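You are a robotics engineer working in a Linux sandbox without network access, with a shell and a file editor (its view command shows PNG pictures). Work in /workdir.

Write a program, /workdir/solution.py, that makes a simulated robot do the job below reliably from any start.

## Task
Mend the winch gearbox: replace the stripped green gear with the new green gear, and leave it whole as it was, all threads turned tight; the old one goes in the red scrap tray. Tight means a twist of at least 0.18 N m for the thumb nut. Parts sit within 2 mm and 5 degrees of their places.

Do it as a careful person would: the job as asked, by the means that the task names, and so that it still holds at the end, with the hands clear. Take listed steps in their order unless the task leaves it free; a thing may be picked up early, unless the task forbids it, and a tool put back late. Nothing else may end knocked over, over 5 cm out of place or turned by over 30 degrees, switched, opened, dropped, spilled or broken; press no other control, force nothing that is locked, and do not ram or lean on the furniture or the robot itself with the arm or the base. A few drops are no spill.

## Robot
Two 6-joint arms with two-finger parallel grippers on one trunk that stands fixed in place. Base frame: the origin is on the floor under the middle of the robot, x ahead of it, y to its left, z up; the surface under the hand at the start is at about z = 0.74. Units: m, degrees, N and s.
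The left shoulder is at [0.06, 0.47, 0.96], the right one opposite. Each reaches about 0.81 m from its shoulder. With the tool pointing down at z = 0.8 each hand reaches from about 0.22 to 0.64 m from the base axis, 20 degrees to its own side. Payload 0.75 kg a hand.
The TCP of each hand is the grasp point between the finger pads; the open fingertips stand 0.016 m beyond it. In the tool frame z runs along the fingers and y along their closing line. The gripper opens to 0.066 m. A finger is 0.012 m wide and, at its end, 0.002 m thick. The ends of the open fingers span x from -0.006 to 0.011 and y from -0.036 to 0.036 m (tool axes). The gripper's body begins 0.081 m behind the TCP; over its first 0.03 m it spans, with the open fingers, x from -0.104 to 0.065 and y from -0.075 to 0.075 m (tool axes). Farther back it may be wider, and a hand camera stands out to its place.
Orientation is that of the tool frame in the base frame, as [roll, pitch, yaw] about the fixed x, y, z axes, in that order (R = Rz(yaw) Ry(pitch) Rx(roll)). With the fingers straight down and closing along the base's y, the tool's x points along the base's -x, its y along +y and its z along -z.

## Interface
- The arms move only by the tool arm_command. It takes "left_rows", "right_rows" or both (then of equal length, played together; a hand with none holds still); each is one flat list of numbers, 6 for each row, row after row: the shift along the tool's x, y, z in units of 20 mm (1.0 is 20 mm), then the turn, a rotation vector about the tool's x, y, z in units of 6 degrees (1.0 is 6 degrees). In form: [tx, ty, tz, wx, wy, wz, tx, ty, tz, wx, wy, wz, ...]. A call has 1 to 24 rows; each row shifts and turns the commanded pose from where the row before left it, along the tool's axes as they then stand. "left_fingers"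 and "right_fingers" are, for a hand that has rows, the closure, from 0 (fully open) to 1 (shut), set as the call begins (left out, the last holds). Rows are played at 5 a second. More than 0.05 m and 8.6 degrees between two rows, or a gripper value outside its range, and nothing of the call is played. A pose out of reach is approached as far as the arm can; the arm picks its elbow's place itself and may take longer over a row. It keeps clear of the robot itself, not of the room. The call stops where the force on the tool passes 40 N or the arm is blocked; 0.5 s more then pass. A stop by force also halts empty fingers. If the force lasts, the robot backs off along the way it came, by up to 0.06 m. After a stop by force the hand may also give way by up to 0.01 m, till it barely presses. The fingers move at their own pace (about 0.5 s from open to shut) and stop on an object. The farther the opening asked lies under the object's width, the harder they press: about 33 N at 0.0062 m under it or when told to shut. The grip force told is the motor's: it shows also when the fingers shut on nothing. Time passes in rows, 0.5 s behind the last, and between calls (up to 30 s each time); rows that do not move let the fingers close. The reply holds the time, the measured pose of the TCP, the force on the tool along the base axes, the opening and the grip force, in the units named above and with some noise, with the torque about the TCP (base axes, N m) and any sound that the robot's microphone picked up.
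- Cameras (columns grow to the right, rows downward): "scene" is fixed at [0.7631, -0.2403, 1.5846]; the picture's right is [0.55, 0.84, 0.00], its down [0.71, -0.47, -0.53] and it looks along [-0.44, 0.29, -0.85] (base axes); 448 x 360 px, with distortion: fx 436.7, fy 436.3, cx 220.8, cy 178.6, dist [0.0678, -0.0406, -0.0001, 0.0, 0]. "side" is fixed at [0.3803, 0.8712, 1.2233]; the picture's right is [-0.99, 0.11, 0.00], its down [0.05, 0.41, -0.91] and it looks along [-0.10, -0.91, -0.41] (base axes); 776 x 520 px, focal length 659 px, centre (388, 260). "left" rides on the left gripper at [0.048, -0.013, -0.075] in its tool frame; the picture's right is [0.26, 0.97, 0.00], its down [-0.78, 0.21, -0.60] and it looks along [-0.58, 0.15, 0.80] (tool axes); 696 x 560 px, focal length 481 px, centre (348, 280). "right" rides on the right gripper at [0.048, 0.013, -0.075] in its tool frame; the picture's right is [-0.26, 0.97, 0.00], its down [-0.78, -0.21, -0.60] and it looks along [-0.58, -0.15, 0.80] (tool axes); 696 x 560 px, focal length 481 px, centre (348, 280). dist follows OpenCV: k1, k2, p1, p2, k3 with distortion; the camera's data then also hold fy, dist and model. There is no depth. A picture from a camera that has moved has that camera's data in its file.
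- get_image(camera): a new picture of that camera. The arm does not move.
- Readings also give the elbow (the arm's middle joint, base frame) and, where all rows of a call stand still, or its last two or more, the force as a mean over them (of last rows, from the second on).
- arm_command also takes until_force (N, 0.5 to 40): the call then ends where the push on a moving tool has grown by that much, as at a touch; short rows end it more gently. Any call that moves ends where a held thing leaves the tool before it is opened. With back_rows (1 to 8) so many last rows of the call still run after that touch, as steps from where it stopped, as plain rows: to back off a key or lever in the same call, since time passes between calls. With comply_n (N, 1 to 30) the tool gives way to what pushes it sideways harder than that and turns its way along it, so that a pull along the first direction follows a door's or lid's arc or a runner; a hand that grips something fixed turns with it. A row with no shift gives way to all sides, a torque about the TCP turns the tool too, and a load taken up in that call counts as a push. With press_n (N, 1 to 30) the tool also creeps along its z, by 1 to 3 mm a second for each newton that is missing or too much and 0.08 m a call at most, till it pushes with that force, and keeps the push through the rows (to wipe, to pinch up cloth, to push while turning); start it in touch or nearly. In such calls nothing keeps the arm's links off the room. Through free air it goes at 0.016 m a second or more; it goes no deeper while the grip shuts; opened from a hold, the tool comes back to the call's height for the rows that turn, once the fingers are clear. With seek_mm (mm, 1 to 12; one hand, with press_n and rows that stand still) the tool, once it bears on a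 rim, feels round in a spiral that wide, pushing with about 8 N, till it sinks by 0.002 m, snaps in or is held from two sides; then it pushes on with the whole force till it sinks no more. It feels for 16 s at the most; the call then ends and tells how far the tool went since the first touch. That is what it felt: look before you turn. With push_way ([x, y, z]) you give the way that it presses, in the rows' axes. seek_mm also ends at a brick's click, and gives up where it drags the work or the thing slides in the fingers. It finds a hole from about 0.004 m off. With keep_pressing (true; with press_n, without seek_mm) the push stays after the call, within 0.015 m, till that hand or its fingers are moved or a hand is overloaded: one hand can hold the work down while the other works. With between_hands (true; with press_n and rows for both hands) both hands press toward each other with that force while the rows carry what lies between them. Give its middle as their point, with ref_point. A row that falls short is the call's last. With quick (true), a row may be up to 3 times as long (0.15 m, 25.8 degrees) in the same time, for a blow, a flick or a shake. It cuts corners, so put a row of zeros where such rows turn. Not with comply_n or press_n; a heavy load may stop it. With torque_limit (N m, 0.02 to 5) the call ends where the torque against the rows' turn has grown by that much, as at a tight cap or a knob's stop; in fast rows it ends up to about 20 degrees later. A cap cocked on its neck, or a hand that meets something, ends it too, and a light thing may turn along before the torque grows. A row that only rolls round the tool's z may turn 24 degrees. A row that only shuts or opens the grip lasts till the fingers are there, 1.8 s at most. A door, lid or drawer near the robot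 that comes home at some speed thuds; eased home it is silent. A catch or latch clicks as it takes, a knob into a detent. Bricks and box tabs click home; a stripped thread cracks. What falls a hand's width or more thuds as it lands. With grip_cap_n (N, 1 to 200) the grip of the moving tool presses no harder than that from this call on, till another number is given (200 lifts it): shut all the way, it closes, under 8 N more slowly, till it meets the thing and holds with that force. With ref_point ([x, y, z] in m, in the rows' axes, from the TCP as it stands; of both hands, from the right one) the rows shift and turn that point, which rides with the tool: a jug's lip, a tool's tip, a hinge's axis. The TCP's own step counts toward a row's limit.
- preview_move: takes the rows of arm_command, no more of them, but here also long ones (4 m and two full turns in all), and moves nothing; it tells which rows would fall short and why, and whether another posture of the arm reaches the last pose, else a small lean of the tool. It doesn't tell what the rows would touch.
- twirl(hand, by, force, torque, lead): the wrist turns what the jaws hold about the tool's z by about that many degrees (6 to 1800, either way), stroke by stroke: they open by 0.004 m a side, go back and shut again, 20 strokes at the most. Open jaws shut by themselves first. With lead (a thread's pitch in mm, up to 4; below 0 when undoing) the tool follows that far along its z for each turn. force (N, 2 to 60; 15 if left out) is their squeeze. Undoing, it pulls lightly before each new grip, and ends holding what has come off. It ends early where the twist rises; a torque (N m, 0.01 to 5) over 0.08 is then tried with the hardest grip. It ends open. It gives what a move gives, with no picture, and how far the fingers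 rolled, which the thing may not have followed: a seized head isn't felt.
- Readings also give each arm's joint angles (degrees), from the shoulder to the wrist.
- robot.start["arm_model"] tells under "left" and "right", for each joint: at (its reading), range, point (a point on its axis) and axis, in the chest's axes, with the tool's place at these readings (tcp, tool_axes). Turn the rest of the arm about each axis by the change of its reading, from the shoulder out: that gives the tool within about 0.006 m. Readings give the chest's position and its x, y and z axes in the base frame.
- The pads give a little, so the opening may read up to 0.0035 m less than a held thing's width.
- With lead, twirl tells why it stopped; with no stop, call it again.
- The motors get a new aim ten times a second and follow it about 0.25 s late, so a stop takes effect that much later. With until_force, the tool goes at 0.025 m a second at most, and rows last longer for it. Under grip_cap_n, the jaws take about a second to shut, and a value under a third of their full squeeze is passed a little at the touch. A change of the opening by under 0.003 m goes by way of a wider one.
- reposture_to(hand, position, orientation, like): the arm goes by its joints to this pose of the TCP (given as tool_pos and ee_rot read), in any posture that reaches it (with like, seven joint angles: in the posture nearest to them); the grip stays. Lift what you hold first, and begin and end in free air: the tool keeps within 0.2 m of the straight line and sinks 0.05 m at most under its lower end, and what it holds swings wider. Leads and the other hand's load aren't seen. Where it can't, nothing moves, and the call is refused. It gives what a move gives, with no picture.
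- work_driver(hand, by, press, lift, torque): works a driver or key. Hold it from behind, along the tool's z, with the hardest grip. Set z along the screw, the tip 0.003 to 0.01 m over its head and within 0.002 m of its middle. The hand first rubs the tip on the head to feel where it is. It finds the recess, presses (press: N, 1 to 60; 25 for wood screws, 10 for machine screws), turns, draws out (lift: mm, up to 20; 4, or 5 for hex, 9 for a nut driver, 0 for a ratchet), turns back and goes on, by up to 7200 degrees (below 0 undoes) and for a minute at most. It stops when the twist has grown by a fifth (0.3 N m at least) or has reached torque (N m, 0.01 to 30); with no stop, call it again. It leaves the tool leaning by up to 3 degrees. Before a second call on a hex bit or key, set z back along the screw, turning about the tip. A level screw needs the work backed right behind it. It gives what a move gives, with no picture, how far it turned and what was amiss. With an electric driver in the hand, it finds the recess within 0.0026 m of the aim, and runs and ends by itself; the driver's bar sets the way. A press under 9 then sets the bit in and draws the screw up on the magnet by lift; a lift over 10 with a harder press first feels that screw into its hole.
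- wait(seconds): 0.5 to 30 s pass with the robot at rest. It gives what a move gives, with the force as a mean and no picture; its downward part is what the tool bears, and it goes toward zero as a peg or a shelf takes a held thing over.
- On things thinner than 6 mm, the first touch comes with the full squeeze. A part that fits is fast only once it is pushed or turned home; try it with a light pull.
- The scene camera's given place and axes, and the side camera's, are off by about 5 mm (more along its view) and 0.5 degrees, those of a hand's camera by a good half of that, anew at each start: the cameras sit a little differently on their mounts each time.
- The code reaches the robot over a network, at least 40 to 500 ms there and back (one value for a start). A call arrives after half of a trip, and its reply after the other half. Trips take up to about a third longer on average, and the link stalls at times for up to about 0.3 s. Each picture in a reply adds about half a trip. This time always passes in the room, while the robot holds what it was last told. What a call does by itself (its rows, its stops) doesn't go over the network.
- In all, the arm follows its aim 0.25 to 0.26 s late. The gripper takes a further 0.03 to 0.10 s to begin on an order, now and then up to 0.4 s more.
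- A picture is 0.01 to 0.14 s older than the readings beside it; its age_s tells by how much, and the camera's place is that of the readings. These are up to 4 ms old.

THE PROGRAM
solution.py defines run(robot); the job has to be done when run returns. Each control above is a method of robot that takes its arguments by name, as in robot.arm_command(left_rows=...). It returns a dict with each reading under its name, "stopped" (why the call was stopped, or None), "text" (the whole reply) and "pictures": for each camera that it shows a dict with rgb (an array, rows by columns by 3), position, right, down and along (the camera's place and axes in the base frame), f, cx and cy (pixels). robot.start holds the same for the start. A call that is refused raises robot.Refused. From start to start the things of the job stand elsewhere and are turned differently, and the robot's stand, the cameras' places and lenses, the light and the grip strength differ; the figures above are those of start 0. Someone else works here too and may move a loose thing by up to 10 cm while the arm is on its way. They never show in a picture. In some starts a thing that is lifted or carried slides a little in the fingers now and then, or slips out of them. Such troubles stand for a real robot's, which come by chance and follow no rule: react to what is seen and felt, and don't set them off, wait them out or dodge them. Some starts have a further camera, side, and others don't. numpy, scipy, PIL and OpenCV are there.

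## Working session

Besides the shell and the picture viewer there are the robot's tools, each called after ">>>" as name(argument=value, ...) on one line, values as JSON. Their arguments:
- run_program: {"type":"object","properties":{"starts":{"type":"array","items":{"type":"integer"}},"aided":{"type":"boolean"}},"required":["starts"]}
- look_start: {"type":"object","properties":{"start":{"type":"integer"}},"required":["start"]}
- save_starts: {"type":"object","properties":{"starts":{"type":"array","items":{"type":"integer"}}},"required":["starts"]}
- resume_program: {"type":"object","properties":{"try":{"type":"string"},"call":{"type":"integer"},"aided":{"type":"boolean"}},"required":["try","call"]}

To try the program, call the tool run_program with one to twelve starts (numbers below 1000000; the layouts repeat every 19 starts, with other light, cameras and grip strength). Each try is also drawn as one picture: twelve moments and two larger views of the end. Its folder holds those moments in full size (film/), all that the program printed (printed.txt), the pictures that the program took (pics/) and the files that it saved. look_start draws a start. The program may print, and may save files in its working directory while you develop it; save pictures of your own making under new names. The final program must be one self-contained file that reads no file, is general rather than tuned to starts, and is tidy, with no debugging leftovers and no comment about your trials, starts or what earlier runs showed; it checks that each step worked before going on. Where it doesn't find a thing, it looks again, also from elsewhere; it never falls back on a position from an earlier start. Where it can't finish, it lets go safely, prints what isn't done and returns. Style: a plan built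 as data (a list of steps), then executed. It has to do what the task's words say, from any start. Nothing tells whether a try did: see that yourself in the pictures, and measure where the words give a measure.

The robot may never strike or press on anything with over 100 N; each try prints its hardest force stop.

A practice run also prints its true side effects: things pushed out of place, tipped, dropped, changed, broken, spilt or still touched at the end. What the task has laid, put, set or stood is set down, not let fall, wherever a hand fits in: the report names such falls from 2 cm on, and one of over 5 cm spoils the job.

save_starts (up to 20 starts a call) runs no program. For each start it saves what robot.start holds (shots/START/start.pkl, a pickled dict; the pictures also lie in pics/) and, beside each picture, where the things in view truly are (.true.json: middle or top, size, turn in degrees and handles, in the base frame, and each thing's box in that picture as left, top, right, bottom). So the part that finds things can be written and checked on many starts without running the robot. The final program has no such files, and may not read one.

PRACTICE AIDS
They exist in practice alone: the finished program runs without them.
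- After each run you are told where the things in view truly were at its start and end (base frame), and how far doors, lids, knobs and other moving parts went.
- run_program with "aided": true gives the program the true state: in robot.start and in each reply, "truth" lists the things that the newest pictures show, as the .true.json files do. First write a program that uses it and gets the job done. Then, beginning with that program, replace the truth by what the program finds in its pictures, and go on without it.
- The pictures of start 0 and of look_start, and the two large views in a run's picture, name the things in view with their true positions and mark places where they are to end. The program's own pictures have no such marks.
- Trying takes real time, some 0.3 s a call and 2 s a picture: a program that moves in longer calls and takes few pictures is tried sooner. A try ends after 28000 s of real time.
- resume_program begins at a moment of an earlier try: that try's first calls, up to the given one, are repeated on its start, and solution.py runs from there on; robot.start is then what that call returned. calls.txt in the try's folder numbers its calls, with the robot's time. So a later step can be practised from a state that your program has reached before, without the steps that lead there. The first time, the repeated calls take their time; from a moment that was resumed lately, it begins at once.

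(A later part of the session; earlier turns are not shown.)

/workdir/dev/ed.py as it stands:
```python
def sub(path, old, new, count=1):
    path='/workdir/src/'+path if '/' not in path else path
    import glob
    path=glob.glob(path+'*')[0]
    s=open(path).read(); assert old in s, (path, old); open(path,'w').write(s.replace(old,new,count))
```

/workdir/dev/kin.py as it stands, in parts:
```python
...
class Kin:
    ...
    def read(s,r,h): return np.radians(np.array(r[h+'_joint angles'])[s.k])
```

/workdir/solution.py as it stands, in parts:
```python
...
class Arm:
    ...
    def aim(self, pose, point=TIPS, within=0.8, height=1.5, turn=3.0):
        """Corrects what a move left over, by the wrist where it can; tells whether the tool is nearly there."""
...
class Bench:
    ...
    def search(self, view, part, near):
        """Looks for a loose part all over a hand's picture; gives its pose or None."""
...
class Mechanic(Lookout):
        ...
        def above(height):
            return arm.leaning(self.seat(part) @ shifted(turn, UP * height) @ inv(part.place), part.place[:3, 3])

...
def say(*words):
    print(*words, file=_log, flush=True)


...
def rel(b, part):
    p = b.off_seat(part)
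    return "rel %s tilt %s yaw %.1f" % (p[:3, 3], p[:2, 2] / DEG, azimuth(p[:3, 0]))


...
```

```bash
cd /workdir && cat src/50_bench.py src/60_look.py
```

```text
# ---------------------------------------------------------------- the bench: what is where

class Bench:
    """Knows where the arms and the parts are.

    One Kalman filter holds both arms' calibration and the place (x, y, yaw) of the gearbox, which stands loose.
    """
    SCATTER = spread(0.3, 0.14)       # what the calibration leaves unexplained
    HOPELESS = 60.0                   # the cost from which a grip is not tried

    def __init__(self, robot):
        self.robot = robot
        self.state = np.zeros(37)
        self.covariance = np.diag(np.r_[Arm.PRIOR, Arm.PRIOR, 0, 0, 0] ** 2)
        self.slots = {"left": slice(0, 17), "right": slice(17, 34)}
        self.arms = [Arm(robot, name, self.state[slot]) for name, slot in self.slots.items()]
        self.parts = make_parts()
        self.tray = self.parts["scrap tray"]
        self.bare, self.mapped, self.table_edge = np.zeros(GRID.shape[:2]), np.zeros(GRID.shape[:2]), 0.0
        self.failed_grips = []

    # ---- places

    @property
    def box(self):
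        return upright((*self.state[34:36], TABLE), self.state[36] / DEG)

    def seat(self, part):
        return self.box @ part.seat

    def holder(self, part):
        return part.hand.tool() if part.hand else self.box if part.mounted else np.eye(4)

    def pose_of(self, part):
        return self.holder(part) @ part.place

    def put(self, part, pose, hand=None, mounted=False):
        """Notes where a part is and what it moves with."""
        for arm in self.arms:
            arm.holding = part if arm is hand else None if arm.holding is part else arm.holding
        part.hand, part.mounted = hand, mounted
        part.place = inv(self.holder(part)) @ pose

    def off_seat(self, part):
        """The part's pose against its seat."""
        return inv(self.seat(part)) @ self.pose_of(part)

    def rise(self, part):
        """How far a part is above its seat; of the bar, the higher end."""
        off = self.off_seat(part)
        return off[2, 3] + (0 if part.round else max(100 * abs(off[2, 0]) - 1.3, 0))

    def known(self, but=None):
        return [part for part in self.parts.values() if part.place is not None and part is not but]

    def nearest_arm(self, pose):
        return min(self.arms, key=lambda arm: arm.distance(pose[:3, 3]))

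    # ---- the filter

    def doubt_box(self, shift, turn):
        self.covariance[34:, 34:] += np.diag([shift, shift, turn * DEG]) ** 2

    def update(self, mismatch, noise):
        """Iterated Kalman update; mismatch() gives measured minus expected, and its slopes by the state."""
        before = self.state.copy()
        for _ in range(3):
            error, slopes = mismatch()
            gain = self.covariance @ slopes.T @ np.linalg.inv(slopes @ self.covariance @ slopes.T + noise)
            self.state[:] = before + gain @ (error + slopes @ (self.state - before))
        kept = np.eye(37) - gain @ slopes
        self.covariance = kept @ self.covariance @ kept.T + gain @ noise @ gain.T

    def learn_mount(self, arm, view):
        """Finds how the camera sits on the gripper from the fingers' outlines."""
        view.free[:] = 1
        six, information, share = fit_fingers(view, inv(arm.mount), arm.opening)
        say("mount", arm.name, six[:3], "share %.2f" % share)
        if share > 0.45:
            noise = np.linalg.inv(information + np.diag([0.01] * 3 + [100] * 3)) + spread(0.15, 0.05)
            self.update(lambda: (-six - arm.values[11:], np.eye(37)[self.slots[arm.name]][11:]), 3 * noise)

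    def sight_slopes(self, arm, pivot):
        """The camera's twist against the gearbox for each unit of the state."""
        slopes = np.zeros((6, 37))
        slopes[:, self.slots[arm.name]] = arm.camera_slopes(pivot)
        slopes[:, 34:] = -lever(pivot - self.box[:3, 3])[:, [0, 1, 5]]
        return slopes

    # ---- reading pictures

    def in_camera(self, view, parts):
        return [(part, inv(view.pose) @ self.pose_of(part)) for part in parts]

    def fit_box(self, arm, view, pivot, doubt, without=None):
        """Lays the gearbox on a hand's picture; doubt is the covariance of its twist about pivot, in the room."""
        fixed = [part for part in self.known(without) if part.mounted]
        others = [part for part in self.known() if part.hand is arm or part is without]
        axes = np.kron(np.eye(2), view.pose[:3, :3])
        return Fit(view, self.in_camera(view, fixed), self.in_camera(view, others), apply(inv(view.pose), pivot),
                   axes.T @ doubt @ axes).run()

    def box_rise(self, arm, view, part):
        """How far the gearbox is off the table where a part has its seat."""
        point = self.seat(part)[:3, 3]
        fit = self.fit_box(arm, view, point, spread((3, 3, 8), (1, 2.5, 1), self.box[:3, :3]), part)
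        note("box rise " + arm.name, view, fit, untwist(view.pose @ fit.motion @ inv(view.pose), point))
        return (apply(view.pose @ fit.motion @ inv(view.pose), point) - point)[2]

    def sight(self, arm, view, without=None):
        """Fits the gearbox in a hand's picture and updates the filter; tells whether it was seen well."""
        along = np.clip(apply(inv(self.box), arm.tool()[:3, 3])[0], -100, 100)
        pivot, axes = apply(self.box, (along, 0, 80)), np.kron(np.eye(2), view.pose[:3, :3])
        slopes = self.sight_slopes(arm, pivot)
        fit = self.fit_box(arm, view, pivot, slopes @ self.covariance @ slopes.T + 4 * self.SCATTER, without)
        note("sight " + arm.name, view, fit, untwist(view.pose @ inv(fit.motion) @ inv(view.pose), pivot))
        if fit.score < 0.26 or fit.count < 50:
            return False
        seen = inv(self.box) @ view.pose @ inv(fit.motion)
        noise = np.linalg.inv(axes @ fit.information @ axes.T / 4 + 1e-6 * np.eye(6)) + self.SCATTER

        def mismatch():
            return untwist(self.box @ seen @ inv(arm.camera()), pivot), self.sight_slopes(arm, pivot)

        arm.nudge = np.zeros(3)
        error = mismatch()[0]
        surprise = error @ np.linalg.solve(slopes @ self.covariance @ slopes.T + noise, error)
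        say("      surprise %.1f" % surprise, "box", self.state[34:36], "%.1f" % (self.state[36] / DEG))
        if surprise > 80:
            return False
        self.update(mismatch, noise)
        arm.nudge = (self.SCATTER @ np.linalg.solve(noise, mismatch()[0]))[:3]
        arm.place_view(view)
        return True

    def fit_part(self, view, part, guess, shift, turn, depth=0.0):
        """Fits one part near a guess of its pose; gives the pose and how well it suits the picture.

        The guess may be off by shift and turn along the part's axes, and by depth along the line of sight.
        """
        pose = inv(view.pose) @ guess
        others = [other for other in self.known(part) if other.seat is not None]
        pivot = apply(pose, UP * (part.height - part.bite / 2) if part.hand else part.middle)
        doubt = spread(shift, turn, pose[:3, :3])
        doubt[:3, :3] += np.outer(unit(pivot), unit(pivot)) * depth ** 2
        fit = Fit(view, [(part, pose)], self.in_camera(view, others), pivot, doubt).run(teeth=False)
        found = view.pose @ fit.motion @ pose
        note("measure " + part.name, view, fit, untwist(found @ inv(guess), apply(guess, UP * part.height / 2)))
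        return found, fit.score * min(fit.count / 40, 1)

    def measure(self, view, part, guess, *doubt):
        """The like of fit_part that also tries the bar farther along, as its sides and holes look alike all the way."""
        pose, score = self.fit_part(view, part, guess, *doubt)
        if not part.round:
            along = slide_bar(view, part, pose)[0]
            slid = self.fit_part(view, part, pose @ frame(at=along * X), *doubt) if abs(along) > 3 else (pose, 0)
            pose, score = slid if slid[1] > score + 0.02 else (pose, score)
            score *= bool(part.hand) or slide_bar(view, part, pose)[1] > 0.25
        return pose, score

    def measure_loose(self, view, part, guess, shift, turn):
        """Fits a part that lies about: flat on the table, unless the picture speaks against that."""
        pose, score = self.measure(view, part, guess, shift, turn if part.toothed else turn / 3, 2 + turn / 2)
        if part.lowest(pose) < TABLE:
            pose = dropped(view, part, pose)
        lean = 90 - abs(90 - tilt(pose))
        if lean < 4 and part.lowest(pose) < TABLE + 5 if part.toothed else lean < 50:
            flat = self.measure(view, part, dropped(view, part, levelled(pose)), (2, 2, 1.5), (0.5, 0.5, 2))
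            if flat[1] > 0.72 * score:
                return flat
        return pose, score

    def guesses(self, view, part, near):
        """For each place at which a picture may show a loose part, the poses that it may have."""
        if part is self.tray:
            return [[pose] for pose in find_tray(view)]
        if part.round:
            return find_round(view, part, self.box)
        heights = (TABLE, TABLE + 88) if apart(near, self.box) < 150 else (TABLE,)
        return [[pose @ upright((0, 0, 0), 180 * (pose[:3, 0] @ part.place[:3, 0] < 0))]
                for height in heights for pose in find_bar(view, part, height)]

    def taken(self, part, pose):
        """Tells whether a part's twin is known to be at that pose."""
        return any(apart(pose, self.pose_of(other)) < part.radius for other in self.known(part)
                   if other.colour == part.colour and other.width == part.width)

    def credible(self, view, part, pose):
        """Tells whether what a picture shows at that pose can be the part, and not something of a like outline."""
        rests = tilt(pose) < 50 or any(abs(tilt(pose) - lean) < 12 for lean in part.topples)
        shows = not part.topples or apart(pose, self.box) < 120 or stands_out(view, part, pose) > 0.25
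        return rests and shows and not self.taken(part, pose)

    def likeliest(self, before, found):
        """The best of these pairs of pose and score; that a part has turned over must show clearly."""
        return max(found, key=lambda pair: pair[1] * (0.85 if tilt(pair[0], before[:3, 2]) > 120 else 1))

    def search(self, view, part, near):
        """Looks for a loose part all over a hand's picture; gives its pose or None."""
        places = sorted(self.guesses(view, part, near), key=lambda poses: apart(poses[0], near))[:6]
        for poses in places + [[near]] * (near is part.place):
            pose = self.likeliest(near, [self.measure_loose(view, part, pose, shift, 10) for pose in poses
                                         for shift in ((1.5, 6) if part.toothed else (6,))])[0]
            turns = [upright((0, 0, 0), yaw) for yaw in range(0, 360, 30 if part.worn else 360)]
            pose = max((self.measure(view, part, pose @ turn, 1, 1) for turn in turns), key=itemgetter(1))[0]
            pose, score = self.measure_loose(view, part, pose, 1.5, 3)
            if score > (0.29 if part.toothed or part is self.tray else 0.34) and self.credible(view, part, pose):
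                return pose
        return None

    def map_table(self, view):
        bare, seen = bare_table(view)
        self.bare += bare * seen
        self.mapped += seen
        note_map(self, view, bare, seen)

    def spoil(self, part, spot):
        """Strikes a spot off the map of the bare table."""
        self.bare[np.linalg.norm(GRID - spot[:3, 3], axis=2) < part.radius] = 0

    # ---- choosing grips and spots

    def awkwardness(self, arm, part, tools, rise):
        """For each pose of the tool, how hard it is to hold a part there and rise higher; inf if out of reach."""
        stretches = np.array([max(arm.stretch(tool), arm.stretch(shifted(tool, UP * rise))) for tool in tools])
        rolls = np.abs([arm.roll_at(tool) for tool in tools])
        costs = rolls / 45 + np.maximum(stretches - 578, 0) / 5 + np.array([tilt(tool, -UP) for tool in tools]) / 8
        bends = np.array([arm.wrist_bend(tool) for tool in tools])
        costs += np.maximum(35 - bends, 0) / 3
        costs[(stretches > arm.REACH - 3) | (rolls > 140) | (bends < 12)] = np.inf
        for failed in self.failed_grips:
            costs += [4 * (apart(tool, failed) < 15 and abs(tool[:3, 1] @ failed[:3, 1]) > 0.9) for tool in tools]
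        usable = np.isfinite(costs)
        if usable.any():
            hand = hand_points(part.width + 14)
            points = np.vstack([apply(tool, hand) for tool in np.array(tools)[usable]])
            for other in self.known(part):
                gaps = other.gap(apply(inv(self.pose_of(other)), points)).reshape(-1, len(hand)).min(1)
                costs[usable] += np.maximum(8 - gaps, 0) ** 2 / 10
            costs[usable] += np.maximum(TABLE + 2 - points[:, 2].reshape(-1, len(hand)).min(1), 0) ** 2
        return costs

    def headroom(self, part, pose):
        """How far above that pose the hand must be able to take the part."""
        return part.post - part.seat[2, 3] + 25 if apart(pose, self.seat(part)) < 5 else 30

    def turning_cost(self, part, pose):
        """What speaks against bringing a part there turned round: the bar should go back as it was."""
        return 8.0 * (not part.round and apart(pose, self.seat(part)) < 5)

    def choose_grip(self, arm, part, poses, leans=range(0, 28, 3)):
        """The grip on a part at the first pose that serves the others too, and its cost."""
        best = (self.HOPELESS, None)
        for lean in leans:
            if lean / 6 < best[0]:
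                grips = [part.grip(yaw, lean) for yaw in part.yaws]
                costs = [self.awkwardness(arm, part, [pose @ grip for grip in grips], self.headroom(part, pose))
                         for pose in poses]
                total = costs[0] + sum(np.minimum(later, later.min() + self.turning_cost(part, pose))
                                       for later, pose in zip(costs[1:], poses[1:]))
                best = min(best, (lean / 6 + total.min(), grips[total.argmin()]), key=itemgetter(0))
        return best

    def choose_rim_grip(self, arm, part):
        """The grip on the rim of a toppled part from which it can be tipped farthest toward upright, and its cost."""
        ways = [azimuth(part.place[:3, 2])] if tilt(part.place) < 165 else range(0, 360, 30)
        options = [(way + flip, lean if flip else -lean) for way in ways for flip in (0, 180) for lean in (35, 28, 10)]
        tools = [frame(hand_down(*how), apply(part.place, part.middle)) @ frame(at=(-3, 0, -11)) for how in options]
        tips = finger_corners(1, 0)[0]
        tools = [shifted(tool, UP * max(TABLE + 2 - apply(tool, tips)[:, 2].min(), 0)) for tool in tools]
        costs = self.awkwardness(arm, part, tools, 35) + [35 - abs(lean) for _, lean in options]
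        return costs.min(), inv(part.place) @ tools[costs.argmin()] if costs.min() < self.HOPELESS else None

    def choose_yaw(self, part, pose, tipped=np.eye(4)):
        """The turn about the vertical at which the held part is best brought to that pose, or None."""
        turns = [upright((0, 0, 0), yaw) @ tipped for yaw in part.yaws]
        tools = [pose @ turn @ inv(part.place) for turn in turns]
        costs = self.awkwardness(part.hand, part, tools, self.headroom(part, pose) - 15)
        costs[1:] += self.turning_cost(part, pose)
        return turns[costs.argmin()] if np.isfinite(costs.min()) else None

    def free_spots(self, part, arms):
        """Poses on the bare table, with room round them and handy for these arms, the best first."""
        free = (self.bare > 0.55 * self.mapped) & (GRID[..., 0] > self.table_edge)
        gaps = {other: other.gap(apply(inv(self.pose_of(other)), GRID.reshape(-1, 3))).reshape(free.shape)
                for other in self.known(part)}
        gaps[self.tray] = np.abs(apply(inv(self.tray.place), GRID)).max(2) - 60
        free &= np.min(list(gaps.values()), 0) > 4
        room = 4 * cv2.distanceTransform(np.pad(free, 1).astype(np.uint8), cv2.DIST_L2, 3)[1:-1, 1:-1]
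        from_box = gaps[self.parts["case"]]
        costs = from_box / 120 + np.maximum(80 - from_box, 0) / 15 + np.maximum(300 - GRID[..., 0], 0) / 15
        costs += np.maximum(GRID[..., 0] - self.table_edge - 130, 0) * np.abs(GRID[..., 1]) / 10000
        for arm in arms:
            distance = np.linalg.norm((GRID - arm.shoulder)[..., :2], axis=2)
            costs += (np.maximum(distance - 480, 0) / 70) ** 2 + np.maximum(290 - distance, 0) / 12
        spots = []
        for yaw in (0,) if part.round else range(0, 180, 15):
            line = np.zeros((61, 61), np.uint8)
            end = np.round(heading(yaw)[1::-1] * (0 if part.round else part.length / 4)).astype(int)
            cv2.line(line, (30 - end).tolist(), (30 + end).tolist(), 1)
            space = cv2.erode(room, line, borderValue=0) - part.radius
            total = np.where(space > 10, costs + np.maximum(55 - space, 0) / 8, np.inf)[::4, ::4].ravel()
            spots += [(total[cell], upright(GRID[::4, ::4].reshape(-1, 3)[cell], yaw))
                      for cell in total.argsort()[:30] if np.isfinite(total[cell])]
        return [spot for _, spot in sorted(spots, key=itemgetter(0))]

# ---------------------------------------------------------------- getting about and looking

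class Lookout(Bench):
    """Moves the hands about and keeps the bench up to date by looking."""
    CARRY = TABLE + 114.0             # height of the lowest point of the hand and its load on the way
    PLAY = 2.6                        # a part that seems less high than this over its seat is down

    def raised(self, arm, pose):
        """The pose, lifted to carrying height if it is lower."""
        points = np.vstack([TIPS] + ([apply(arm.holding.place, arm.holding.corners)] if arm.holding else []))
        return shifted(pose, UP * max(self.CARRY - apply(pose, points)[:, 2].min(), 0))

    def park(self, arm):
        spot = frame(hand_down(0), arm.shoulder + (250, 0, 50))
        if np.linalg.norm((arm.tool() - spot)[:3, 3]) > 40:
            self.travel(arm, spot, alone=False)

    def travel(self, arm, pose, alone=True, **options):
        """Takes the hand to a pose: up, across and down, the other hand being out of the way."""
        for other in self.arms:
            if alone and other is not arm:
                self.park(other)
        now, way = arm.tool(), []
        if apart(pose, now) > 15 or np.linalg.norm(rotvec((pose @ inv(now))[:3, :3])) > 12 * DEG:
            way = [arm.leaning(self.raised(arm, end)) for end in (now, pose)
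                   if self.raised(arm, end)[2, 3] > end[2, 3] + 4]
        arm.go(*way, pose, **options)

    def view_of(self, arm, point, distance=280, turn=0.0, lean=0.0):
        """Takes a picture in which the point lies between the fingertips, or beyond what they hold."""
        ray = unit(np.array([-0.5, 0.14 * arm.side, 0.86]))
        if arm.holding:
            ray, distance, turn = rot(-Y * 20 * DEG) @ ray, distance + 50, 70 * arm.side
        straight = hand_down(arm.outward(point) + turn, lean)
        axis = np.cross(heading(arm.outward(point)), UP) * DEG
        for extra in range(0, 50, 2):
            rotation, way = rot(axis * extra) @ straight, rot(axis * extra / 2) @ straight @ ray
            pose = self.raised(arm, frame(rotation, point - distance * way - rotation @ arm.mount[:3, 3]))
            if arm.stretch(pose) < arm.REACH - 8:
                break
        self.travel(arm, pose, opening=None if arm.holding else 66)
        return arm.picture()

    def fixed_views(self):
        """New pictures from the cameras that stand in the room."""
        for name in ("scene", "side"):
            if name in self.robot.start["pictures"]:
                yield View(self.robot.get_image(camera=name)["pictures"][name])

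    def overviews(self):
        """Pictures of the whole table, the cheapest first."""
        yield from self.fixed_views()
        for arm in self.arms:
            self.park(arm)
        yield from self.fixed_views()
        for aside in (60, 260, 460):
            for arm in self.arms:
                yield self.view_of(arm, np.array([400, aside * arm.side, TABLE]), 380)

    def find_box(self, arm=None):
        """Finds the gearbox anew."""
        for view in self.overviews():
            pose = find_gearbox(view, self.parts.values())
            for _ in range(2):
                if pose is not None:
                    self.state[34:] = *pose[:2, 3], azimuth(pose[:3, 0]) * DEG
                    self.covariance[34:], self.covariance[:, 34:] = 0, 0
                    self.doubt_box(14, 6)
                    viewer = arm or self.nearest_arm(pose)
                    close = self.view_of(viewer, apply(pose, UP * 60), 260)
                    if self.sight(viewer, close):
                        return
                    pose = find_gearbox(close, self.parts.values())
        raise Trouble("the gearbox is not to be seen")

    def look(self, arm, without=None, view=None):
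        """Brings the gearbox's place up to date by a picture of it; gives that picture."""
        view = view or arm.picture()
        for shift, turn in ((1.5, 0.7), (8, 4)):
            self.doubt_box(shift, turn)
            if self.sight(arm, view, without):
                return view
        raise Moved("the gearbox is no longer where it was")

    def calibrate(self, arm):
        """Gets to know an arm by looking at the gearbox from several sides."""
        good = 0
        for along, distance, turn, lean in ((0, 250, 0, 0), (-50, 200, 60, 12), (50, 200, -60, 12), (0, 180, 0, 0),
                                            (0, 220, 30, 0), (0, 220, -30, 0)):
            if good < 4:
                view = self.view_of(arm, apply(self.box, (along, 0, 70)), distance, turn, lean)
                self.learn_mount(arm, view)
                good += self.sight(arm, arm.place_view(view))
                self.map_table(view)
        if good < 3:
            raise Trouble(f"the {arm.name} camera does not show the gearbox well")

    def survey(self):
        """Finds the gearbox, the tray and the bare table, and calibrates the arms."""
        for arm in self.arms:
            self.learn_mount(arm, View(self.robot.start["pictures"][arm.name]))
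        self.find_box()
        for arm in sorted(self.arms, key=lambda arm: arm.distance(self.box[:3, 3])):
            self.calibrate(arm)
            for aside in (140, 330, 500):
                self.map_table(self.view_of(arm, np.array([390, aside * arm.side, TABLE]), 360))
        self.locate(self.tray)
        standing = np.vstack([apply(self.pose_of(part), part.corners) for part in (self.parts["case"], self.tray)])
        self.table_edge = find_table_edge(View(self.robot.start["pictures"]["scene"]), standing[:, 0].min())

    def likely_places(self, part):
        """Where to look for a loose part, the likeliest first."""
        last = part.place
        if last is not None:
            yield last
        if part.colour not in (None, "black"):
            for view in self.fixed_views():
                for middle, area in blobs(view, view.colour(part.colour), TABLE + 15)[:4]:
                    pose = upright(middle - UP * 15)
                    if 0.6 < area / part.radius ** 2 < 8 and apart(pose, self.box) > 70 and not self.taken(part, pose):
                        yield pose
        if last is not None:
            for angle in range(0, 360, 90):
                yield shifted(last, 110 * heading(angle))
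        for aside in (80, -80, 240, -240, 400, -400, 560, -560):
            yield upright((400, aside, TABLE))

    def locate(self, part):
        """Finds a loose part with a hand's camera."""
        for near in self.likely_places(part):
            at = np.r_[max(near[0, 3], 300), near[1, 3], TABLE]
            pose = self.search(self.view_of(self.nearest_arm(near), at), part, near)
            if pose is not None:
                return self.put(part, pose)
        raise Trouble(f"the {part.name} is not to be seen")

    def check_place(self, part, view):
        """Measures from close by how a loose part lies, and which way up."""
        before = part.place
        poses = [before] + [before @ frame(rot(X * np.pi), UP * part.height)] * (180 in part.topples)
        pose, score = self.likeliest(before, [self.measure_loose(view, part, pose, 4, 4) for pose in poses])
        if score < 0.25 or apart(pose, before) > 25:
            raise Trouble(f"the {part.name} is no longer where it was")
        self.put(part, pose)
        if tilt(pose, before[:3, 2]) > 120:
            raise Trouble(f"the {part.name} lies the other way up")

    def check_hold(self, part, view):
        """Measures how a part sits in the fingers."""
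        arm = part.hand
        if arm.opening < part.width - 5:
            raise Trouble(f"the {part.name} is not in the fingers")
        pose, score = self.measure(view, part, self.pose_of(part), 1.5, 2.5)
        if score < 0.36:
            slid = self.measure(view, part, self.pose_of(part), 4, 8)
            pose, score = slid if slid[1] > score + 0.04 else (pose, score)
        if score < 0.23:
            raise Trouble(f"the {part.name} does not show in the fingers")
        self.put(part, pose, arm)
        say("      in hand", part.place[:3, 3], part.place[:3, 2] / DEG, "open %.1f" % arm.opening, rel(self, part))

    def check_mounted(self, part, view):
        """Measures how a part sits on its post, if it is there; tells whether it is down on its seat."""
        pose, score = self.measure(view, part, self.pose_of(part), (1, 1, 3), 1.5)
        found = score > 0.23 and apart(pose, self.seat(part)) < 3
        if found:
            off = inv(self.seat(part)) @ pose
            pose = self.measure(view, part, shifted(pose, -self.box[:3, :2] @ off[:2, 3]), (0.15, 0.15, 2), 1)[0]
        self.put(part, pose if found else self.pose_of(part), mounted=found)
        say("      mounted", found, rel(self, part))
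        if found and self.rise(part) < self.PLAY:
            part.place = upright(part.seat[:3, 3], azimuth(part.place[:3, 0]))
        return found and self.rise(part) < self.PLAY

    def inspect(self, part):
        """Looks whether a part that was lost or let go over the gearbox is on its post."""
        arm, yaw = self.nearest_arm(self.seat(part)), azimuth(self.off_seat(part)[:3, 0])
        view = self.look(arm, part, self.view_of(arm, self.seat(part)[:3, 3], 190))
        found = [self.measure(view, part, self.seat(part) @ upright(UP * rise, yaw), (1, 1, 3), 1.5)
                 for rise in range(0, int(part.post - part.seat[2, 3]) + 3, 8)]
        self.put(part, max(found, key=lambda item: item[1] * (apart(item[0], self.seat(part)) < 3))[0])
        return self.check_mounted(part, view)
```

```bash
cd /workdir && cp -r src dev/src_v7 && python3 - <<'E'
import sys; sys.path.insert(0,'dev')
from ed import sub
sub('70', '''                there = arm.aim(above(top + 4), part.place[:3, 3], within=0.8, height=2.8, turn=3 if part.round else 0.3)
                say("      aimed", there, rel(self, part))
                if there:
''', '''                if arm.aim(above(top + 4), part.place[:3, 3], within=0.8, height=2.8, turn=3 if part.round else 0.3):
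''')
E
cat > dev/final.py <<'E'
"""Builds solution.py without the debug hooks and checks it."""
import ast, glob, re, builtins, collections
lines = []
for f in sorted(glob.glob('/workdir/src/[1-9]*.py')):
    part = [l for l in open(f).read().split('\n') if not re.match(r'\s*(say|note|note_map)\(', l)]
    while part and not part[0].strip(): part.pop(0)
    while part and not part[-1].strip(): part.pop()
    lines += (['', ''] if lines else []) + part
text = '\n'.join(lines) + '\n'
tree = ast.parse(text)
open('/workdir/solution.py', 'w').write(text)
for i, l in enumerate(lines, 1):
    if len(l) > 120: print('long', i, len(l), l)
    if l != l.rstrip(): print('trailing', i)
    if re.search(r'\b(say|note|rel|_n|truth|open\(|pickle|start \d|TODO|debug)\b', l): print('suspect', i, l)
# names
stored = {n.id for n in ast.walk(tree) if isinstance(n, ast.Name) and isinstance(n.ctx, ast.Store)}
stored |= {n.name for n in ast.walk(tree) if isinstance(n, (ast.FunctionDef, ast.ClassDef))}
stored |= {a.arg for n in ast.walk(tree) if isinstance(n, ast.arguments) for a in n.args + n.kwonlyargs + [x for x in (n.vararg, n.kwarg) if x]}
stored |= {(a.asname or a.name) for n in ast.walk(tree) if isinstance(n, (ast.Import, ast.ImportFrom)) for a in n.names}
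stored |= {n.name for n in ast.walk(tree) if isinstance(n, ast.ExceptHandler) and n.name}
loaded = collections.Counter(n.id for n in ast.walk(tree) if isinstance(n, ast.Name) and isinstance(n.ctx, ast.Load))
attrs = collections.Counter(n.attr for n in ast.walk(tree) if isinstance(n, ast.Attribute) and isinstance(n.ctx, ast.Load))
print('undefined', [n for n in loaded if n not in stored and not hasattr(builtins, n)])
for n in ast.walk(tree):
    if isinstance(n, (ast.FunctionDef, ast.ClassDef)) and not loaded[n.name] and not attrs[n.name] and not n.name.startswith('__') and n.name != 'run':
        print('unused def', n.name)
    if isinstance(n, ast.FunctionDef):
        st = {m.id for m in ast.walk(n) if isinstance(m, ast.Name) and isinstance(m.ctx, ast.Store)} | {a.arg for a in n.args.args}
        ld = {m.id for m in ast.walk(n) if isinstance(m, ast.Name) and isinstance(m.ctx, ast.Load)}
        if st - ld - {'_', 'self'}: print('unused local', n.name, st - ld - {'_', 'self'})
    if isinstance(n, ast.Attribute) and isinstance(n.ctx, ast.Store) and not attrs[n.attr]: print('unused attr', n.attr, n.lineno)
for n in tree.body + [m for c in tree.body if isinstance(c, ast.ClassDef) for m in c.body]:
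    if isinstance(n, ast.Assign):
        for t in ast.walk(n.targets[0]):
            if isinstance(t, ast.Name) and not loaded[t.id] and not attrs[t.id]: print('unused const', t.id)
    if isinstance(n, (ast.Import, ast.ImportFrom)):
        for a in n.names:
            if not loaded[a.asname or a.name]: print('unused import', a.name)
print(len(lines), 'lines')
E
python3 dev/final.py && python3 -c "
import solution; print('imports ok')"; rm -rf __pycache__; grep -n '#' solution.py | grep -v -- '# ---' | head -80
```

```text
undefined []
unused local hides {'eye'}
unused attr squeeze 984
2076 lines
imports ok
18:TIPS = np.array([0.0, 0.0, 16.0])       # the fingertips in the tool frame
844:    SOFT = np.array([0.36, 0.36, 0.41, 1.5, 0.8, 4.5]) * DEG      # give for each N m
845:    SAG = np.array([0, -1.25, -0.55, 0, 0, 0]) * DEG              # give under the arm's own weight
848:    REACH = 597.0                                                 # from shoulder to wrist, the elbow still bent
849:    # Calibration: joint offsets, base shift, sag of shoulder and elbow, twist of the camera's mount.
1171:    SCATTER = spread(0.3, 0.14)       # what the calibration leaves unexplained
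1172:    HOPELESS = 60.0                   # the cost from which a grip is not tried
1469:    CARRY = TABLE + 114.0             # height of the lowest point of the hand and its load on the way
1470:    PLAY = 2.6                        # a part that seems less high than this over its seat is down
1651:    PITCH = 1.25                      # of the studs' thread
1652:    THREAD = 7.1                      # how far a nut rises before it comes off
1653:    TIGHT = 0.38                      # N m by the wrist's reading, which holds some friction
1654:    FIRM = 0.2                        # N m; a twist that lasts so through many steps is tight too: the fingers slip
```

```bash
cd /workdir && cat src/40_arm.py; grep -n -B3 -A8 'def hides' src/*.py
```

```text
# ---------------------------------------------------------------- arms

class Arm:
    """One arm: its calibrated kinematics, and moves that allow for the joints' friction."""
    JOINTS = [0, 1, 3, 4, 5, 6]
    SOFT = np.array([0.36, 0.36, 0.41, 1.5, 0.8, 4.5]) * DEG      # give for each N m
    SAG = np.array([0, -1.25, -0.55, 0, 0, 0]) * DEG              # give under the arm's own weight
    FRICTION = np.array([0.15, 1.0, 0.35, 0.12, 0.18, 0.13]) * DEG
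    FELT = np.diag(np.array([0.13, 0.28, 0.3, 0.18, 0.26, 0.3]) * DEG) ** 2
    REACH = 597.0                                                 # from shoulder to wrist, the elbow still bent
    # Calibration: joint offsets, base shift, sag of shoulder and elbow, twist of the camera's mount.
    PRIOR = np.r_[np.array([1.5, 1.0, 1.0, 3.0, 2.0, 3.0]) * DEG, 4, 4, 4, 0.6 * DEG, 0.6 * DEG,
                  3, 3, 3, np.full(3, 0.3 * DEG)]

    def __init__(self, robot, name, values):
        self.robot, self.name, self.values = robot, name, values
        start = robot.start
        model = start["arm_model"][name]
        chest = np.round(1000 * np.asarray(start["chest position"]))
        self.home = np.array(model["at"])[self.JOINTS] * DEG
        self.limits = np.array(model["range"])[self.JOINTS] * DEG
        self.points = 1000 * np.array(model["point"])[self.JOINTS] + chest
        self.axes = unit(np.array(model["axis"])[self.JOINTS])
        self.home_tool = frame(Rotation.from_matrix(np.array(model["tool_axes"]).T).as_matrix(),
                               1000 * np.array(model["tcp"]) + chest)
        self.shoulder = self.points[1]
        self.side = np.sign(self.shoulder[1])
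        self.spin = np.sign(self.axes[5] @ self.home_tool[:3, 2])
        self.mount = inv(self.home_tool) @ View(start["pictures"][name]).pose
        self.nudge = np.zeros(3)
        self.holding = None
        self.take(start)
        self.feel()

    # ---- kinematics

    def chain(self, angles):
        """The tool's pose for these angles, with a point on each joint's axis and that axis."""
        motion, points, axes = np.eye(4), [], []
        for point, axis, turn in zip(self.points, self.axes, angles - self.home):
            points.append(apply(motion, point))
            axes.append(motion[:3, :3] @ axis)
            motion = motion @ twist(np.r_[0, 0, 0, axis * turn], point)
        return motion @ self.home_tool, np.array(points), np.array(axes)

    def jacobian(self, angles, at=None):
        pose, points, axes = self.chain(angles)
        return np.vstack([np.cross(axes, (pose[:3, 3] if at is None else at) - points).T, axes.T])

    def loads(self, angles):
        """How far the whole arm's and the forearm's weight hang out, against their usual share."""
        upper, fore = np.sin(angles[1] + 0.2), np.sin(angles[1] + angles[2])
        return np.array([0.6 * upper + 0.4 * fore, fore]) - (0.8, 1.0)

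    def true_angles(self, angles):
        return angles + self.values[:6] + np.r_[0, self.values[9:11] * self.loads(angles), 0, 0, 0]

    def tool_at(self, angles):
        return shifted(self.chain(self.true_angles(angles))[0], self.values[6:9] + self.nudge)

    def tool(self):
        """Where the tool truly is."""
        return self.tool_at(self.angles)

    def slopes_at(self, angles, point):
        """The twist about a point for each radian of the joints."""
        return self.jacobian(self.true_angles(angles), point - self.values[6:9])

    def camera_in_tool(self):
        return twist(self.values[11:], np.zeros(3)) @ self.mount

    def camera(self):
        return self.tool() @ self.camera_in_tool()

    def camera_slopes(self, pivot):
        """The camera's twist about pivot for each unit of the calibration values."""
        tool, joints = self.tool(), self.slopes_at(self.angles, pivot)
        mount = lever(pivot - tool[:3, 3]) @ np.kron(np.eye(2), tool[:3, :3])
        return np.c_[joints, np.eye(6)[:, :3], joints[:, 1:3] * self.loads(self.angles), mount]

    def solve(self, pose, seed=None):
        """The joint readings at which the tool truly has that pose, or None."""
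        angles = (self.seed_for(pose) if seed is None else seed).copy()
        for _ in range(60):
            now = self.tool_at(angles)
            error = untwist(pose @ inv(now), now[:3, 3])
            if np.abs(error * (1, 1, 1, 200, 200, 200)).max() < 0.01:
                inside = (angles > self.limits[:, 0] + 2 * DEG).all() and (angles < self.limits[:, 1] - 2 * DEG).all()
                return angles if inside else None
            step = np.linalg.lstsq(self.jacobian(self.true_angles(angles)), error, rcond=None)[0]
            angles += step * min(1, 0.25 / np.abs(step).max())
            angles[2] = max(angles[2], 16 * DEG)
        return None

    def seed_for(self, pose):
        outward = self.outward(pose[:3, 3] - 200 * pose[:3, 2])
        return np.array([-self.side * outward, 25, 80, 0, 70, self.side * self.roll_at(pose)]) * DEG

    def roll_at(self, pose):
        """How far the hand faces to the left of straight out."""
        return wrap(azimuth(np.cross(pose[:3, 1], UP)) - self.outward(pose[:3, 3]))

    def stretch(self, pose):
        """The distance from the shoulder to the wrist with the tool at that pose."""
        return np.linalg.norm(pose[:3, 3] - 200 * pose[:3, 2] - self.shoulder - self.values[6:9])

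    def wrist_bend(self, pose):
        """The angle between the forearm and the tool at that pose; near zero, the wrist loses a direction."""
        upper, fore = (np.linalg.norm(self.points[a] - self.points[b]) for a, b in ((1, 2), (2, 4)))
        line = pose[:3, 3] - 200 * pose[:3, 2] - self.shoulder
        drop = np.arccos(np.clip((fore ** 2 + line @ line - upper ** 2) / (2 * fore * np.linalg.norm(line)), -1, 1))
        return tilt(pose, rot(unit(np.cross(UP, line)) * drop) @ unit(line))

    def outward(self, point):
        return azimuth(point - self.shoulder)

    def distance(self, point):
        return np.linalg.norm((point - self.shoulder)[:2])

    def leaning(self, pose, point=TIPS):
        """The pose, leaning outward about a point of the tool as far as it must to be in reach."""
        pivot = apply(pose, point)
        for lean in range(46):
            leant = turned(pose, np.cross(heading(self.outward(pivot)), UP) * lean, pivot)
            if self.stretch(leant) < self.REACH:
                return leant
        raise Trouble(f"{np.round(pivot)} is out of the {self.name} hand's reach")

    def down(self):
        """Straight down, in the axes of the rows."""
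        lower = self.angles - np.linalg.solve(self.slopes_at(self.angles, self.tool()[:3, 3]), np.r_[UP, 0, 0, 0])
        return unit((inv(self.chain(self.angles)[0]) @ self.chain(lower)[0])[:3, 3])

    # ---- readings and pictures

    def take(self, reply):
        """Reads a reply; the rounded joint angles are refined by the tool's pose."""
        read = {key[len(self.name) + 1:]: value for key, value in reply.items() if key.startswith(self.name + "_")}
        pose = frame(Rotation.from_euler("xyz", read["ee_rot"], degrees=True).as_matrix(),
                     1000 * np.array(read["tool_pos"]))
        angles = np.array(read["joint angles"])[self.JOINTS] * DEG
        now, weights = self.chain(angles)[0], 1 / np.repeat([0.1, 0.04 * DEG], 3)
        rows = np.vstack([self.jacobian(angles) * weights[:, None], np.eye(6) / (0.035 * DEG)])
        error = np.r_[untwist(pose @ inv(now), now[:3, 3]) * weights, np.zeros(6)]
        self.angles = angles + np.linalg.lstsq(rows, error, rcond=None)[0]
        self.opening, self.squeeze = 1000 * read["width"], read["finger_force"]
        self.force, self.torque = np.array(read["force"]), np.array(read["ft_torque"])
        self.stopped = reply.get("stopped")

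    def weights(self, angles):
        """How heavily each joint is loaded by the arm itself."""
        return np.r_[1, np.maximum(self.loads(angles) + (0.8, 1.0), 0.25), 1, 1, 1]

    def felt_lead(self):
        """How far each joint's command lies ahead of the joint, judged by the motors' torque."""
        _, points, axes = self.chain(self.angles)
        torques = np.cross(axes, points[4] - points) @ self.force / 1000 + axes @ self.torque
        return self.SAG * self.weights(self.angles) - self.SOFT * torques

    def feel(self, command=None):
        """Keeps track of the command, which is never told: by the rows sent, if any, and by the torques."""
        slopes, doubt = self.jacobian(self.angles, self.shoulder), self.FELT
        if command is None:
            self.lead, self.slack = self.felt_lead(), np.zeros(6)
        else:
            doubt = np.linalg.solve(slopes, np.linalg.solve(slopes, self.lead_doubt).T) + self.FELT / 100
            gain = doubt @ np.linalg.inv(doubt + self.FELT)
            change = gain @ (self.felt_lead() - command + self.angles)
            self.lead, self.slack, doubt = command - self.angles + change, self.slack + change, doubt - gain @ doubt
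        self.lead_doubt = slopes @ doubt @ slopes.T

    def band(self, angles):
        """The middle and the half width of the leads at which each joint sticks."""
        return self.SAG * self.weights(angles) + self.slack, self.FRICTION * self.weights(angles)

    def picture(self):
        """A new picture from this hand."""
        return self.place_view(View(self.robot.get_image(camera=self.name)["pictures"][self.name]))

    def place_view(self, view):
        """Gives the view the camera's calibrated pose and masks the fingers."""
        view.pose = self.camera()
        view.free[:] = 1
        view.mask_fingers(inv(self.camera_in_tool()), self.opening)
        return view

    # ---- moves

    def send(self, rows, command, opening=None, **options):
        """Plays rows that end at this joint command; tells whether all were played."""
        if opening is not None:
            options[self.name + "_fingers"] = float(np.clip(1 - opening / 66, 0, 1))
        for first in range(0, len(rows), 24):
            flat = [float(value) for row in rows[first:first + 24] for value in row / (20, 20, 20, *[6 * DEG] * 3)]
            self.take(self.robot.arm_command(**{self.name + "_rows": flat}, **options))
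            if self.stopped:
                break
        self.feel(None if self.stopped else command)
        return not self.stopped

    def play(self, commands, **options):
        """Sends joint commands as rows."""
        poses = [self.chain(command)[0] for command in [self.angles + self.lead] + commands]
        rows = []
        for a, b in zip(poses, poses[1:]):
            whole = untwist(inv(a) @ b, np.zeros(3))
            pieces = int(max(np.linalg.norm(whole[:3]) / 48, np.linalg.norm(whole[3:]) / DEG / 8.4)) + 1
            rows += [np.r_[rot(-whole[3:] * piece / pieces) @ whole[:3], whole[3:]] / pieces for piece in range(pieces)]
        return self.send(rows, commands[-1], **options)

    def follow(self, path, rest=0, free=True, **options):
        """Takes the joints through these angles, leading each by its friction.

        If free, nothing should be in the way, and what a fine move leaves over is allowed for in the next.
        """
        fine = np.abs(path[-1] - self.angles).max() < 8 * DEG
        self.slack *= fine
        middle, half = self.band(self.angles)
        commands, last, ways, sides = [], self.angles, np.zeros(6), np.clip((self.lead - middle) / half, -1, 1)
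        for angles in path:
            ways = np.where(np.abs(angles - last) > 0.012 * DEG, np.sign(angles - last), ways)
            middle, half = self.band(angles)
            lead = middle + half * np.where(ways, ways, sides)
            if not commands and np.abs(lead - self.lead).max() > 0.4 * DEG:
                commands.append(last + lead)
            commands.append(angles + lead)
            last = angles
        if not self.play(commands + commands[-1:] * rest, **options) and free:
            raise Trouble(f"the {self.name} hand was stopped")
        if free and fine:
            middle, half = self.band(self.angles)
            change = np.clip((self.lead - middle - half * ways) * np.abs(ways), -0.6 * DEG, 0.6 * DEG)
            self.slack = np.clip(self.slack + 0.5 * change, -0.9 * DEG, 0.9 * DEG)

    def path_to(self, poses, pace, swing=7.0):
        """Joint angles along straight lines through these poses, at up to pace mm and swing degrees a row."""
        path, angles, start = [], self.angles, self.tool()
        for pose in poses:
            end = self.solve(pose)
            if end is None:
                raise Trouble(f"the {self.name} hand cannot reach {np.round(pose[:3, 3])}")
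            whole = untwist(pose @ inv(start), start[:3, 3])
            turn = max(np.linalg.norm(whole[3:]), abs(end[5] - angles[5])) / DEG
            rows = int(1.25 * max(np.linalg.norm(whole[:3]) / pace, turn / swing)) + 1
            shares = np.arange(1, rows + 1) / rows
            for share in 0.5 * shares + 0.25 * (1 - np.cos(np.pi * shares)):
                blend = angles + share * (end - angles)
                solved = self.solve(frame(self.tool_at(blend)[:3, :3], start[:3, 3] + share * whole[:3]), blend)
                path.append(blend if solved is None else solved)
            angles, start = end, pose
        return path

    def go(self, *poses, pace=None, rest=1, **options):
        """Moves through free air."""
        self.follow(self.path_to(poses, pace or (22 if self.holding else 36)), rest, **options)

    def miss(self, pose, point=TIPS):
        """How far a point of the tool is from where that pose would have it."""
        return apply(pose, point) - apply(self.tool(), point)

    def aim(self, pose, point=TIPS, within=0.8, height=1.5, turn=3.0):
        """Corrects what a move left over, by the wrist where it can; tells whether the tool is nearly there."""
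        for tries_left in range(5, -1, -1):
            miss = np.r_[self.miss(pose, point), rotvec((pose @ inv(self.tool()))[:3, :3])[2]]
            high, beside = abs(miss[2]) > height, np.linalg.norm(miss[:2])
            if not tries_left or (beside < within and not high and abs(miss[3]) < turn * DEG):
                return beside < within + 1.5 and abs(miss[2]) < height + 1.5
            slopes = self.slopes_at(self.angles, apply(self.tool(), point))[[0, 1, 2, 5]]
            rows, joints = ([0, 1, 2, 3], [1, 3, 4, 5]) if high else ([0, 1, 3], [3, 4, 5])
            step = np.zeros(6)
            step[joints] = np.linalg.solve(slopes[rows][:, joints], miss[rows])
            tilted = (self.tool_at(self.angles + step) @ inv(pose))[2, 2] < np.cos(1.5 * DEG)
            whole = self.solve(pose, self.angles) if tilted else None
            step = step if whole is None else whole - self.angles
            if np.abs(step).max() > 15 * DEG:
                return False
            self.follow([self.angles + step], rest=1)

    def sink(self, by):
        """Goes slowly down; where something is in the way, the soft joints press on it."""
        self.go(shifted(self.tool(), -UP * by), pace=2.5, free=False)

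    def press(self, force, point, turns=(0, 0), circle=0.0, **options):
        """Presses straight down, while a point of the tool turns about the vertical or goes round a small circle."""
        down = self.down()
        rows = [np.r_[0, 0, 0, down * turn / 6] for turn in turns]
        if circle:
            across = unit(np.cross(down, Y))
            ring = [circle * min(k / 10, 1, (20 - k) / 2) * rot(down * k * 45 * DEG) @ across for k in range(21)]
            rows = [np.r_[step / 20, 0, 0, 0] for step in np.diff(ring, axis=0)]
        self.take(self.robot.arm_command(**{self.name + "_rows": np.ravel(rows).tolist()}, press_n=force,
                                         push_way=down.tolist(), ref_point=(point / 1000).tolist(), **options))
        self.feel()

    def swings(self):
        """Tells whether the hand leans so far that it takes the whole arm to turn it about the vertical."""
        return tilt(self.tool(), -UP) > 22.5

    def turn(self, by, pivot, rise=0.0):
        """Turns the hand to the left about the vertical."""
        start = self.tool()
        if not self.swings():
            count, axis = int(abs(by) / 23.5) + 1, -np.eye(6)[5] * by * DEG
            self.send([axis / count] * count, self.angles + self.lead + self.spin * axis)
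        else:
            path = [self.angles]
            for share in np.linspace(0, 1, int(abs(by) / 6) + 3)[1:]:
                path.append(self.solve(shifted(turned(start, UP * by * share, pivot), UP * rise * share), path[-1]))
                if path[-1] is None:
                    raise Trouble(f"the {self.name} hand cannot swing that far")
            self.follow(path[1:], free=False)
        if self.stopped:
            raise Trouble(f"the {self.name} hand was stopped as it turned")

    def release(self, opening):
        """Takes the strain off the joints, so that the hand does not jump, and opens the fingers."""
        self.slack *= 0
        self.play([self.angles + self.band(self.angles)[0]] * 2)
        self.fingers(opening)

    def fingers(self, opening):
        """Sets the opening and waits for the fingers."""
        self.send([np.zeros(6)], self.angles + self.lead, opening)
src/20_shapes.py-57-    def gap(self, points):
src/20_shapes.py-58-        return np.linalg.norm(points[:, :2] - self.centre, axis=1) - self.size
src/20_shapes.py-59-
src/20_shapes.py:60:    def hides(self, points, eye):
src/20_shapes.py-61-        first, last, start, way = self.span(points, eye)
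src/20_shapes.py-62-        nearest = np.clip(-(start * way).sum(1) / (way * way).sum(1), first, last)
src/20_shapes.py-63-        return (last > first) & (np.linalg.norm(start + nearest[:, None] * way, axis=1) < self.size)
src/20_shapes.py-64-
src/20_shapes.py-65-
src/20_shapes.py-66-class Hole(Round):
src/20_shapes.py-67-    hollow = True
src/20_shapes.py-68-
--
src/20_shapes.py-70-        super().__init__(centre, radius, low - 0.3, high + 0.01)
src/20_shapes.py-71-        self.flanks = 0
src/20_shapes.py-72-
src/20_shapes.py:73:    def hides(self, points, eye):
src/20_shapes.py-74-        return np.zeros(len(points), bool)
src/20_shapes.py-75-
src/20_shapes.py-76-
src/20_shapes.py-77-class Block(Solid):
src/20_shapes.py-78-    def __init__(self, centre, half, low, high, **edges):
src/20_shapes.py-79-        super().__init__(centre, np.array(half, float), low, high, **edges)
src/20_shapes.py-80-        points, normals = [], []
src/20_shapes.py-81-        for normal in np.vstack([np.eye(2), -np.eye(2)]):
--
src/20_shapes.py-89-    def gap(self, points):
src/20_shapes.py-90-        return (np.abs(points[:, :2] - self.centre) - self.size).max(1)
src/20_shapes.py-91-
src/20_shapes.py:92:    def hides(self, points, eye):
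src/20_shapes.py-93-        first, last, start, way = self.span(points, eye)
src/20_shapes.py-94-        a, b = (-self.size - start) / way, (self.size - start) / way
src/20_shapes.py-95-        return np.maximum(first, np.minimum(a, b).max(1)) < np.minimum(last, np.maximum(a, b).min(1))
src/20_shapes.py-96-
src/20_shapes.py-97-
src/20_shapes.py-98-class Toothed(Round):
src/20_shapes.py-99-    """A spur gear; phase is the angle of a tooth."""
src/20_shapes.py-100-    PROFILES = {26: ((23.5, 1.8), (26.0, 1.42), (27.9, 0.55)), 10: ((7.7, 1.35), (9.8, 1.55), (11.8, 0.6))}
--
src/20_shapes.py-117-        self.points = self.centre + outline + sides / 2
src/20_shapes.py-118-        self.normals = unit(np.c_[sides[:, 1], -sides[:, 0]])
src/20_shapes.py-119-
src/20_shapes.py:120:    def hides(self, points, eye):
src/20_shapes.py-121-        hit = super().hides(points, eye)
src/20_shapes.py-122-        if hit.any():
src/20_shapes.py-123-            first, last, start, way = self.span(points[hit], eye)
src/20_shapes.py-124-            shares = first[:, None] + (last - first)[:, None] * np.linspace(0, 1, 10)
src/20_shapes.py-125-            path = start[:, None] + shares[..., None] * way[:, None]
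src/20_shapes.py-126-            rim = np.interp(np.arctan2(path[..., 1], path[..., 0]), self.angles, self.radii, period=2 * np.pi)
src/20_shapes.py-127-            hit[hit] = (np.linalg.norm(path, axis=2) < rim).any(1)
src/20_shapes.py-128-        return hit
```

```bash
cd /workdir && python3 - <<'E'
import sys; sys.path.insert(0,'dev')
from ed import sub
sub('40', '''        self.opening, self.squeeze = 1000 * read["width"], read["finger_force"]
''', '''        self.opening = 1000 * read["width"]
''')
sub('90', '''        except (Trouble, mechanic.robot.Refused) as trouble:
''', '''        except (Trouble, mechanic.robot.Refused, np.linalg.LinAlgError, ValueError) as trouble:
''')
E
grep -n squeeze src/*.py dev/debug.py; python3 dev/final.py; tail -50 solution.py
```

```text
undefined []
unused local hides {'eye'}
2076 lines


# ---------------------------------------------------------------- the plan

PLAN = [
    ("look the bench over", Mechanic.survey, None),
    ("find the", Mechanic.locate, "new gear"),
    ("unscrew the", Mechanic.unscrew, "drum-end nut"),
    ("unscrew the", Mechanic.unscrew, "motor-end nut"),
    ("take off the", Mechanic.take_off, "bridge bar"),
    ("take off the", Mechanic.take_off, "drum gear"),
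    ("scrap the", Mechanic.scrap, "stripped gear"),
    ("fit the", Mechanic.fit, "new gear"),
    ("fit the", Mechanic.fit, "drum gear"),
    ("fit the", Mechanic.fit, "bridge bar"),
    ("screw on the", Mechanic.screw_on, "motor-end nut"),
    ("screw on the", Mechanic.screw_on, "drum-end nut"),
    ("take the hands away", Mechanic.stand_clear, None),
]
TRIES = 10


def wording(step):
    return f"{step[0]} {step[2] or ''}".strip()


def carry_out(mechanic, step):
    """Does a step, trying again after a mishap; tells whether it worked."""
    _, action, name = step
    mishap = None
    for _ in range(TRIES):
        try:
            if mishap:
                mechanic.recover(mishap)
            action(mechanic, *([mechanic.parts[name]] if name else []))
            return True
        except (Trouble, mechanic.robot.Refused, np.linalg.LinAlgError, ValueError) as trouble:
            print(f"{wording(step)}: {trouble}")
            mishap = trouble
    return False


def run(robot):
    mechanic = Mechanic(robot)
    for index, step in enumerate(PLAN):
        if not carry_out(mechanic, step):
            print("Not done:", "; ".join(wording(step) for step in PLAN[index:-1]))
            carry_out(mechanic, PLAN[-1])
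            return
    print("The gearbox is mended.")
```

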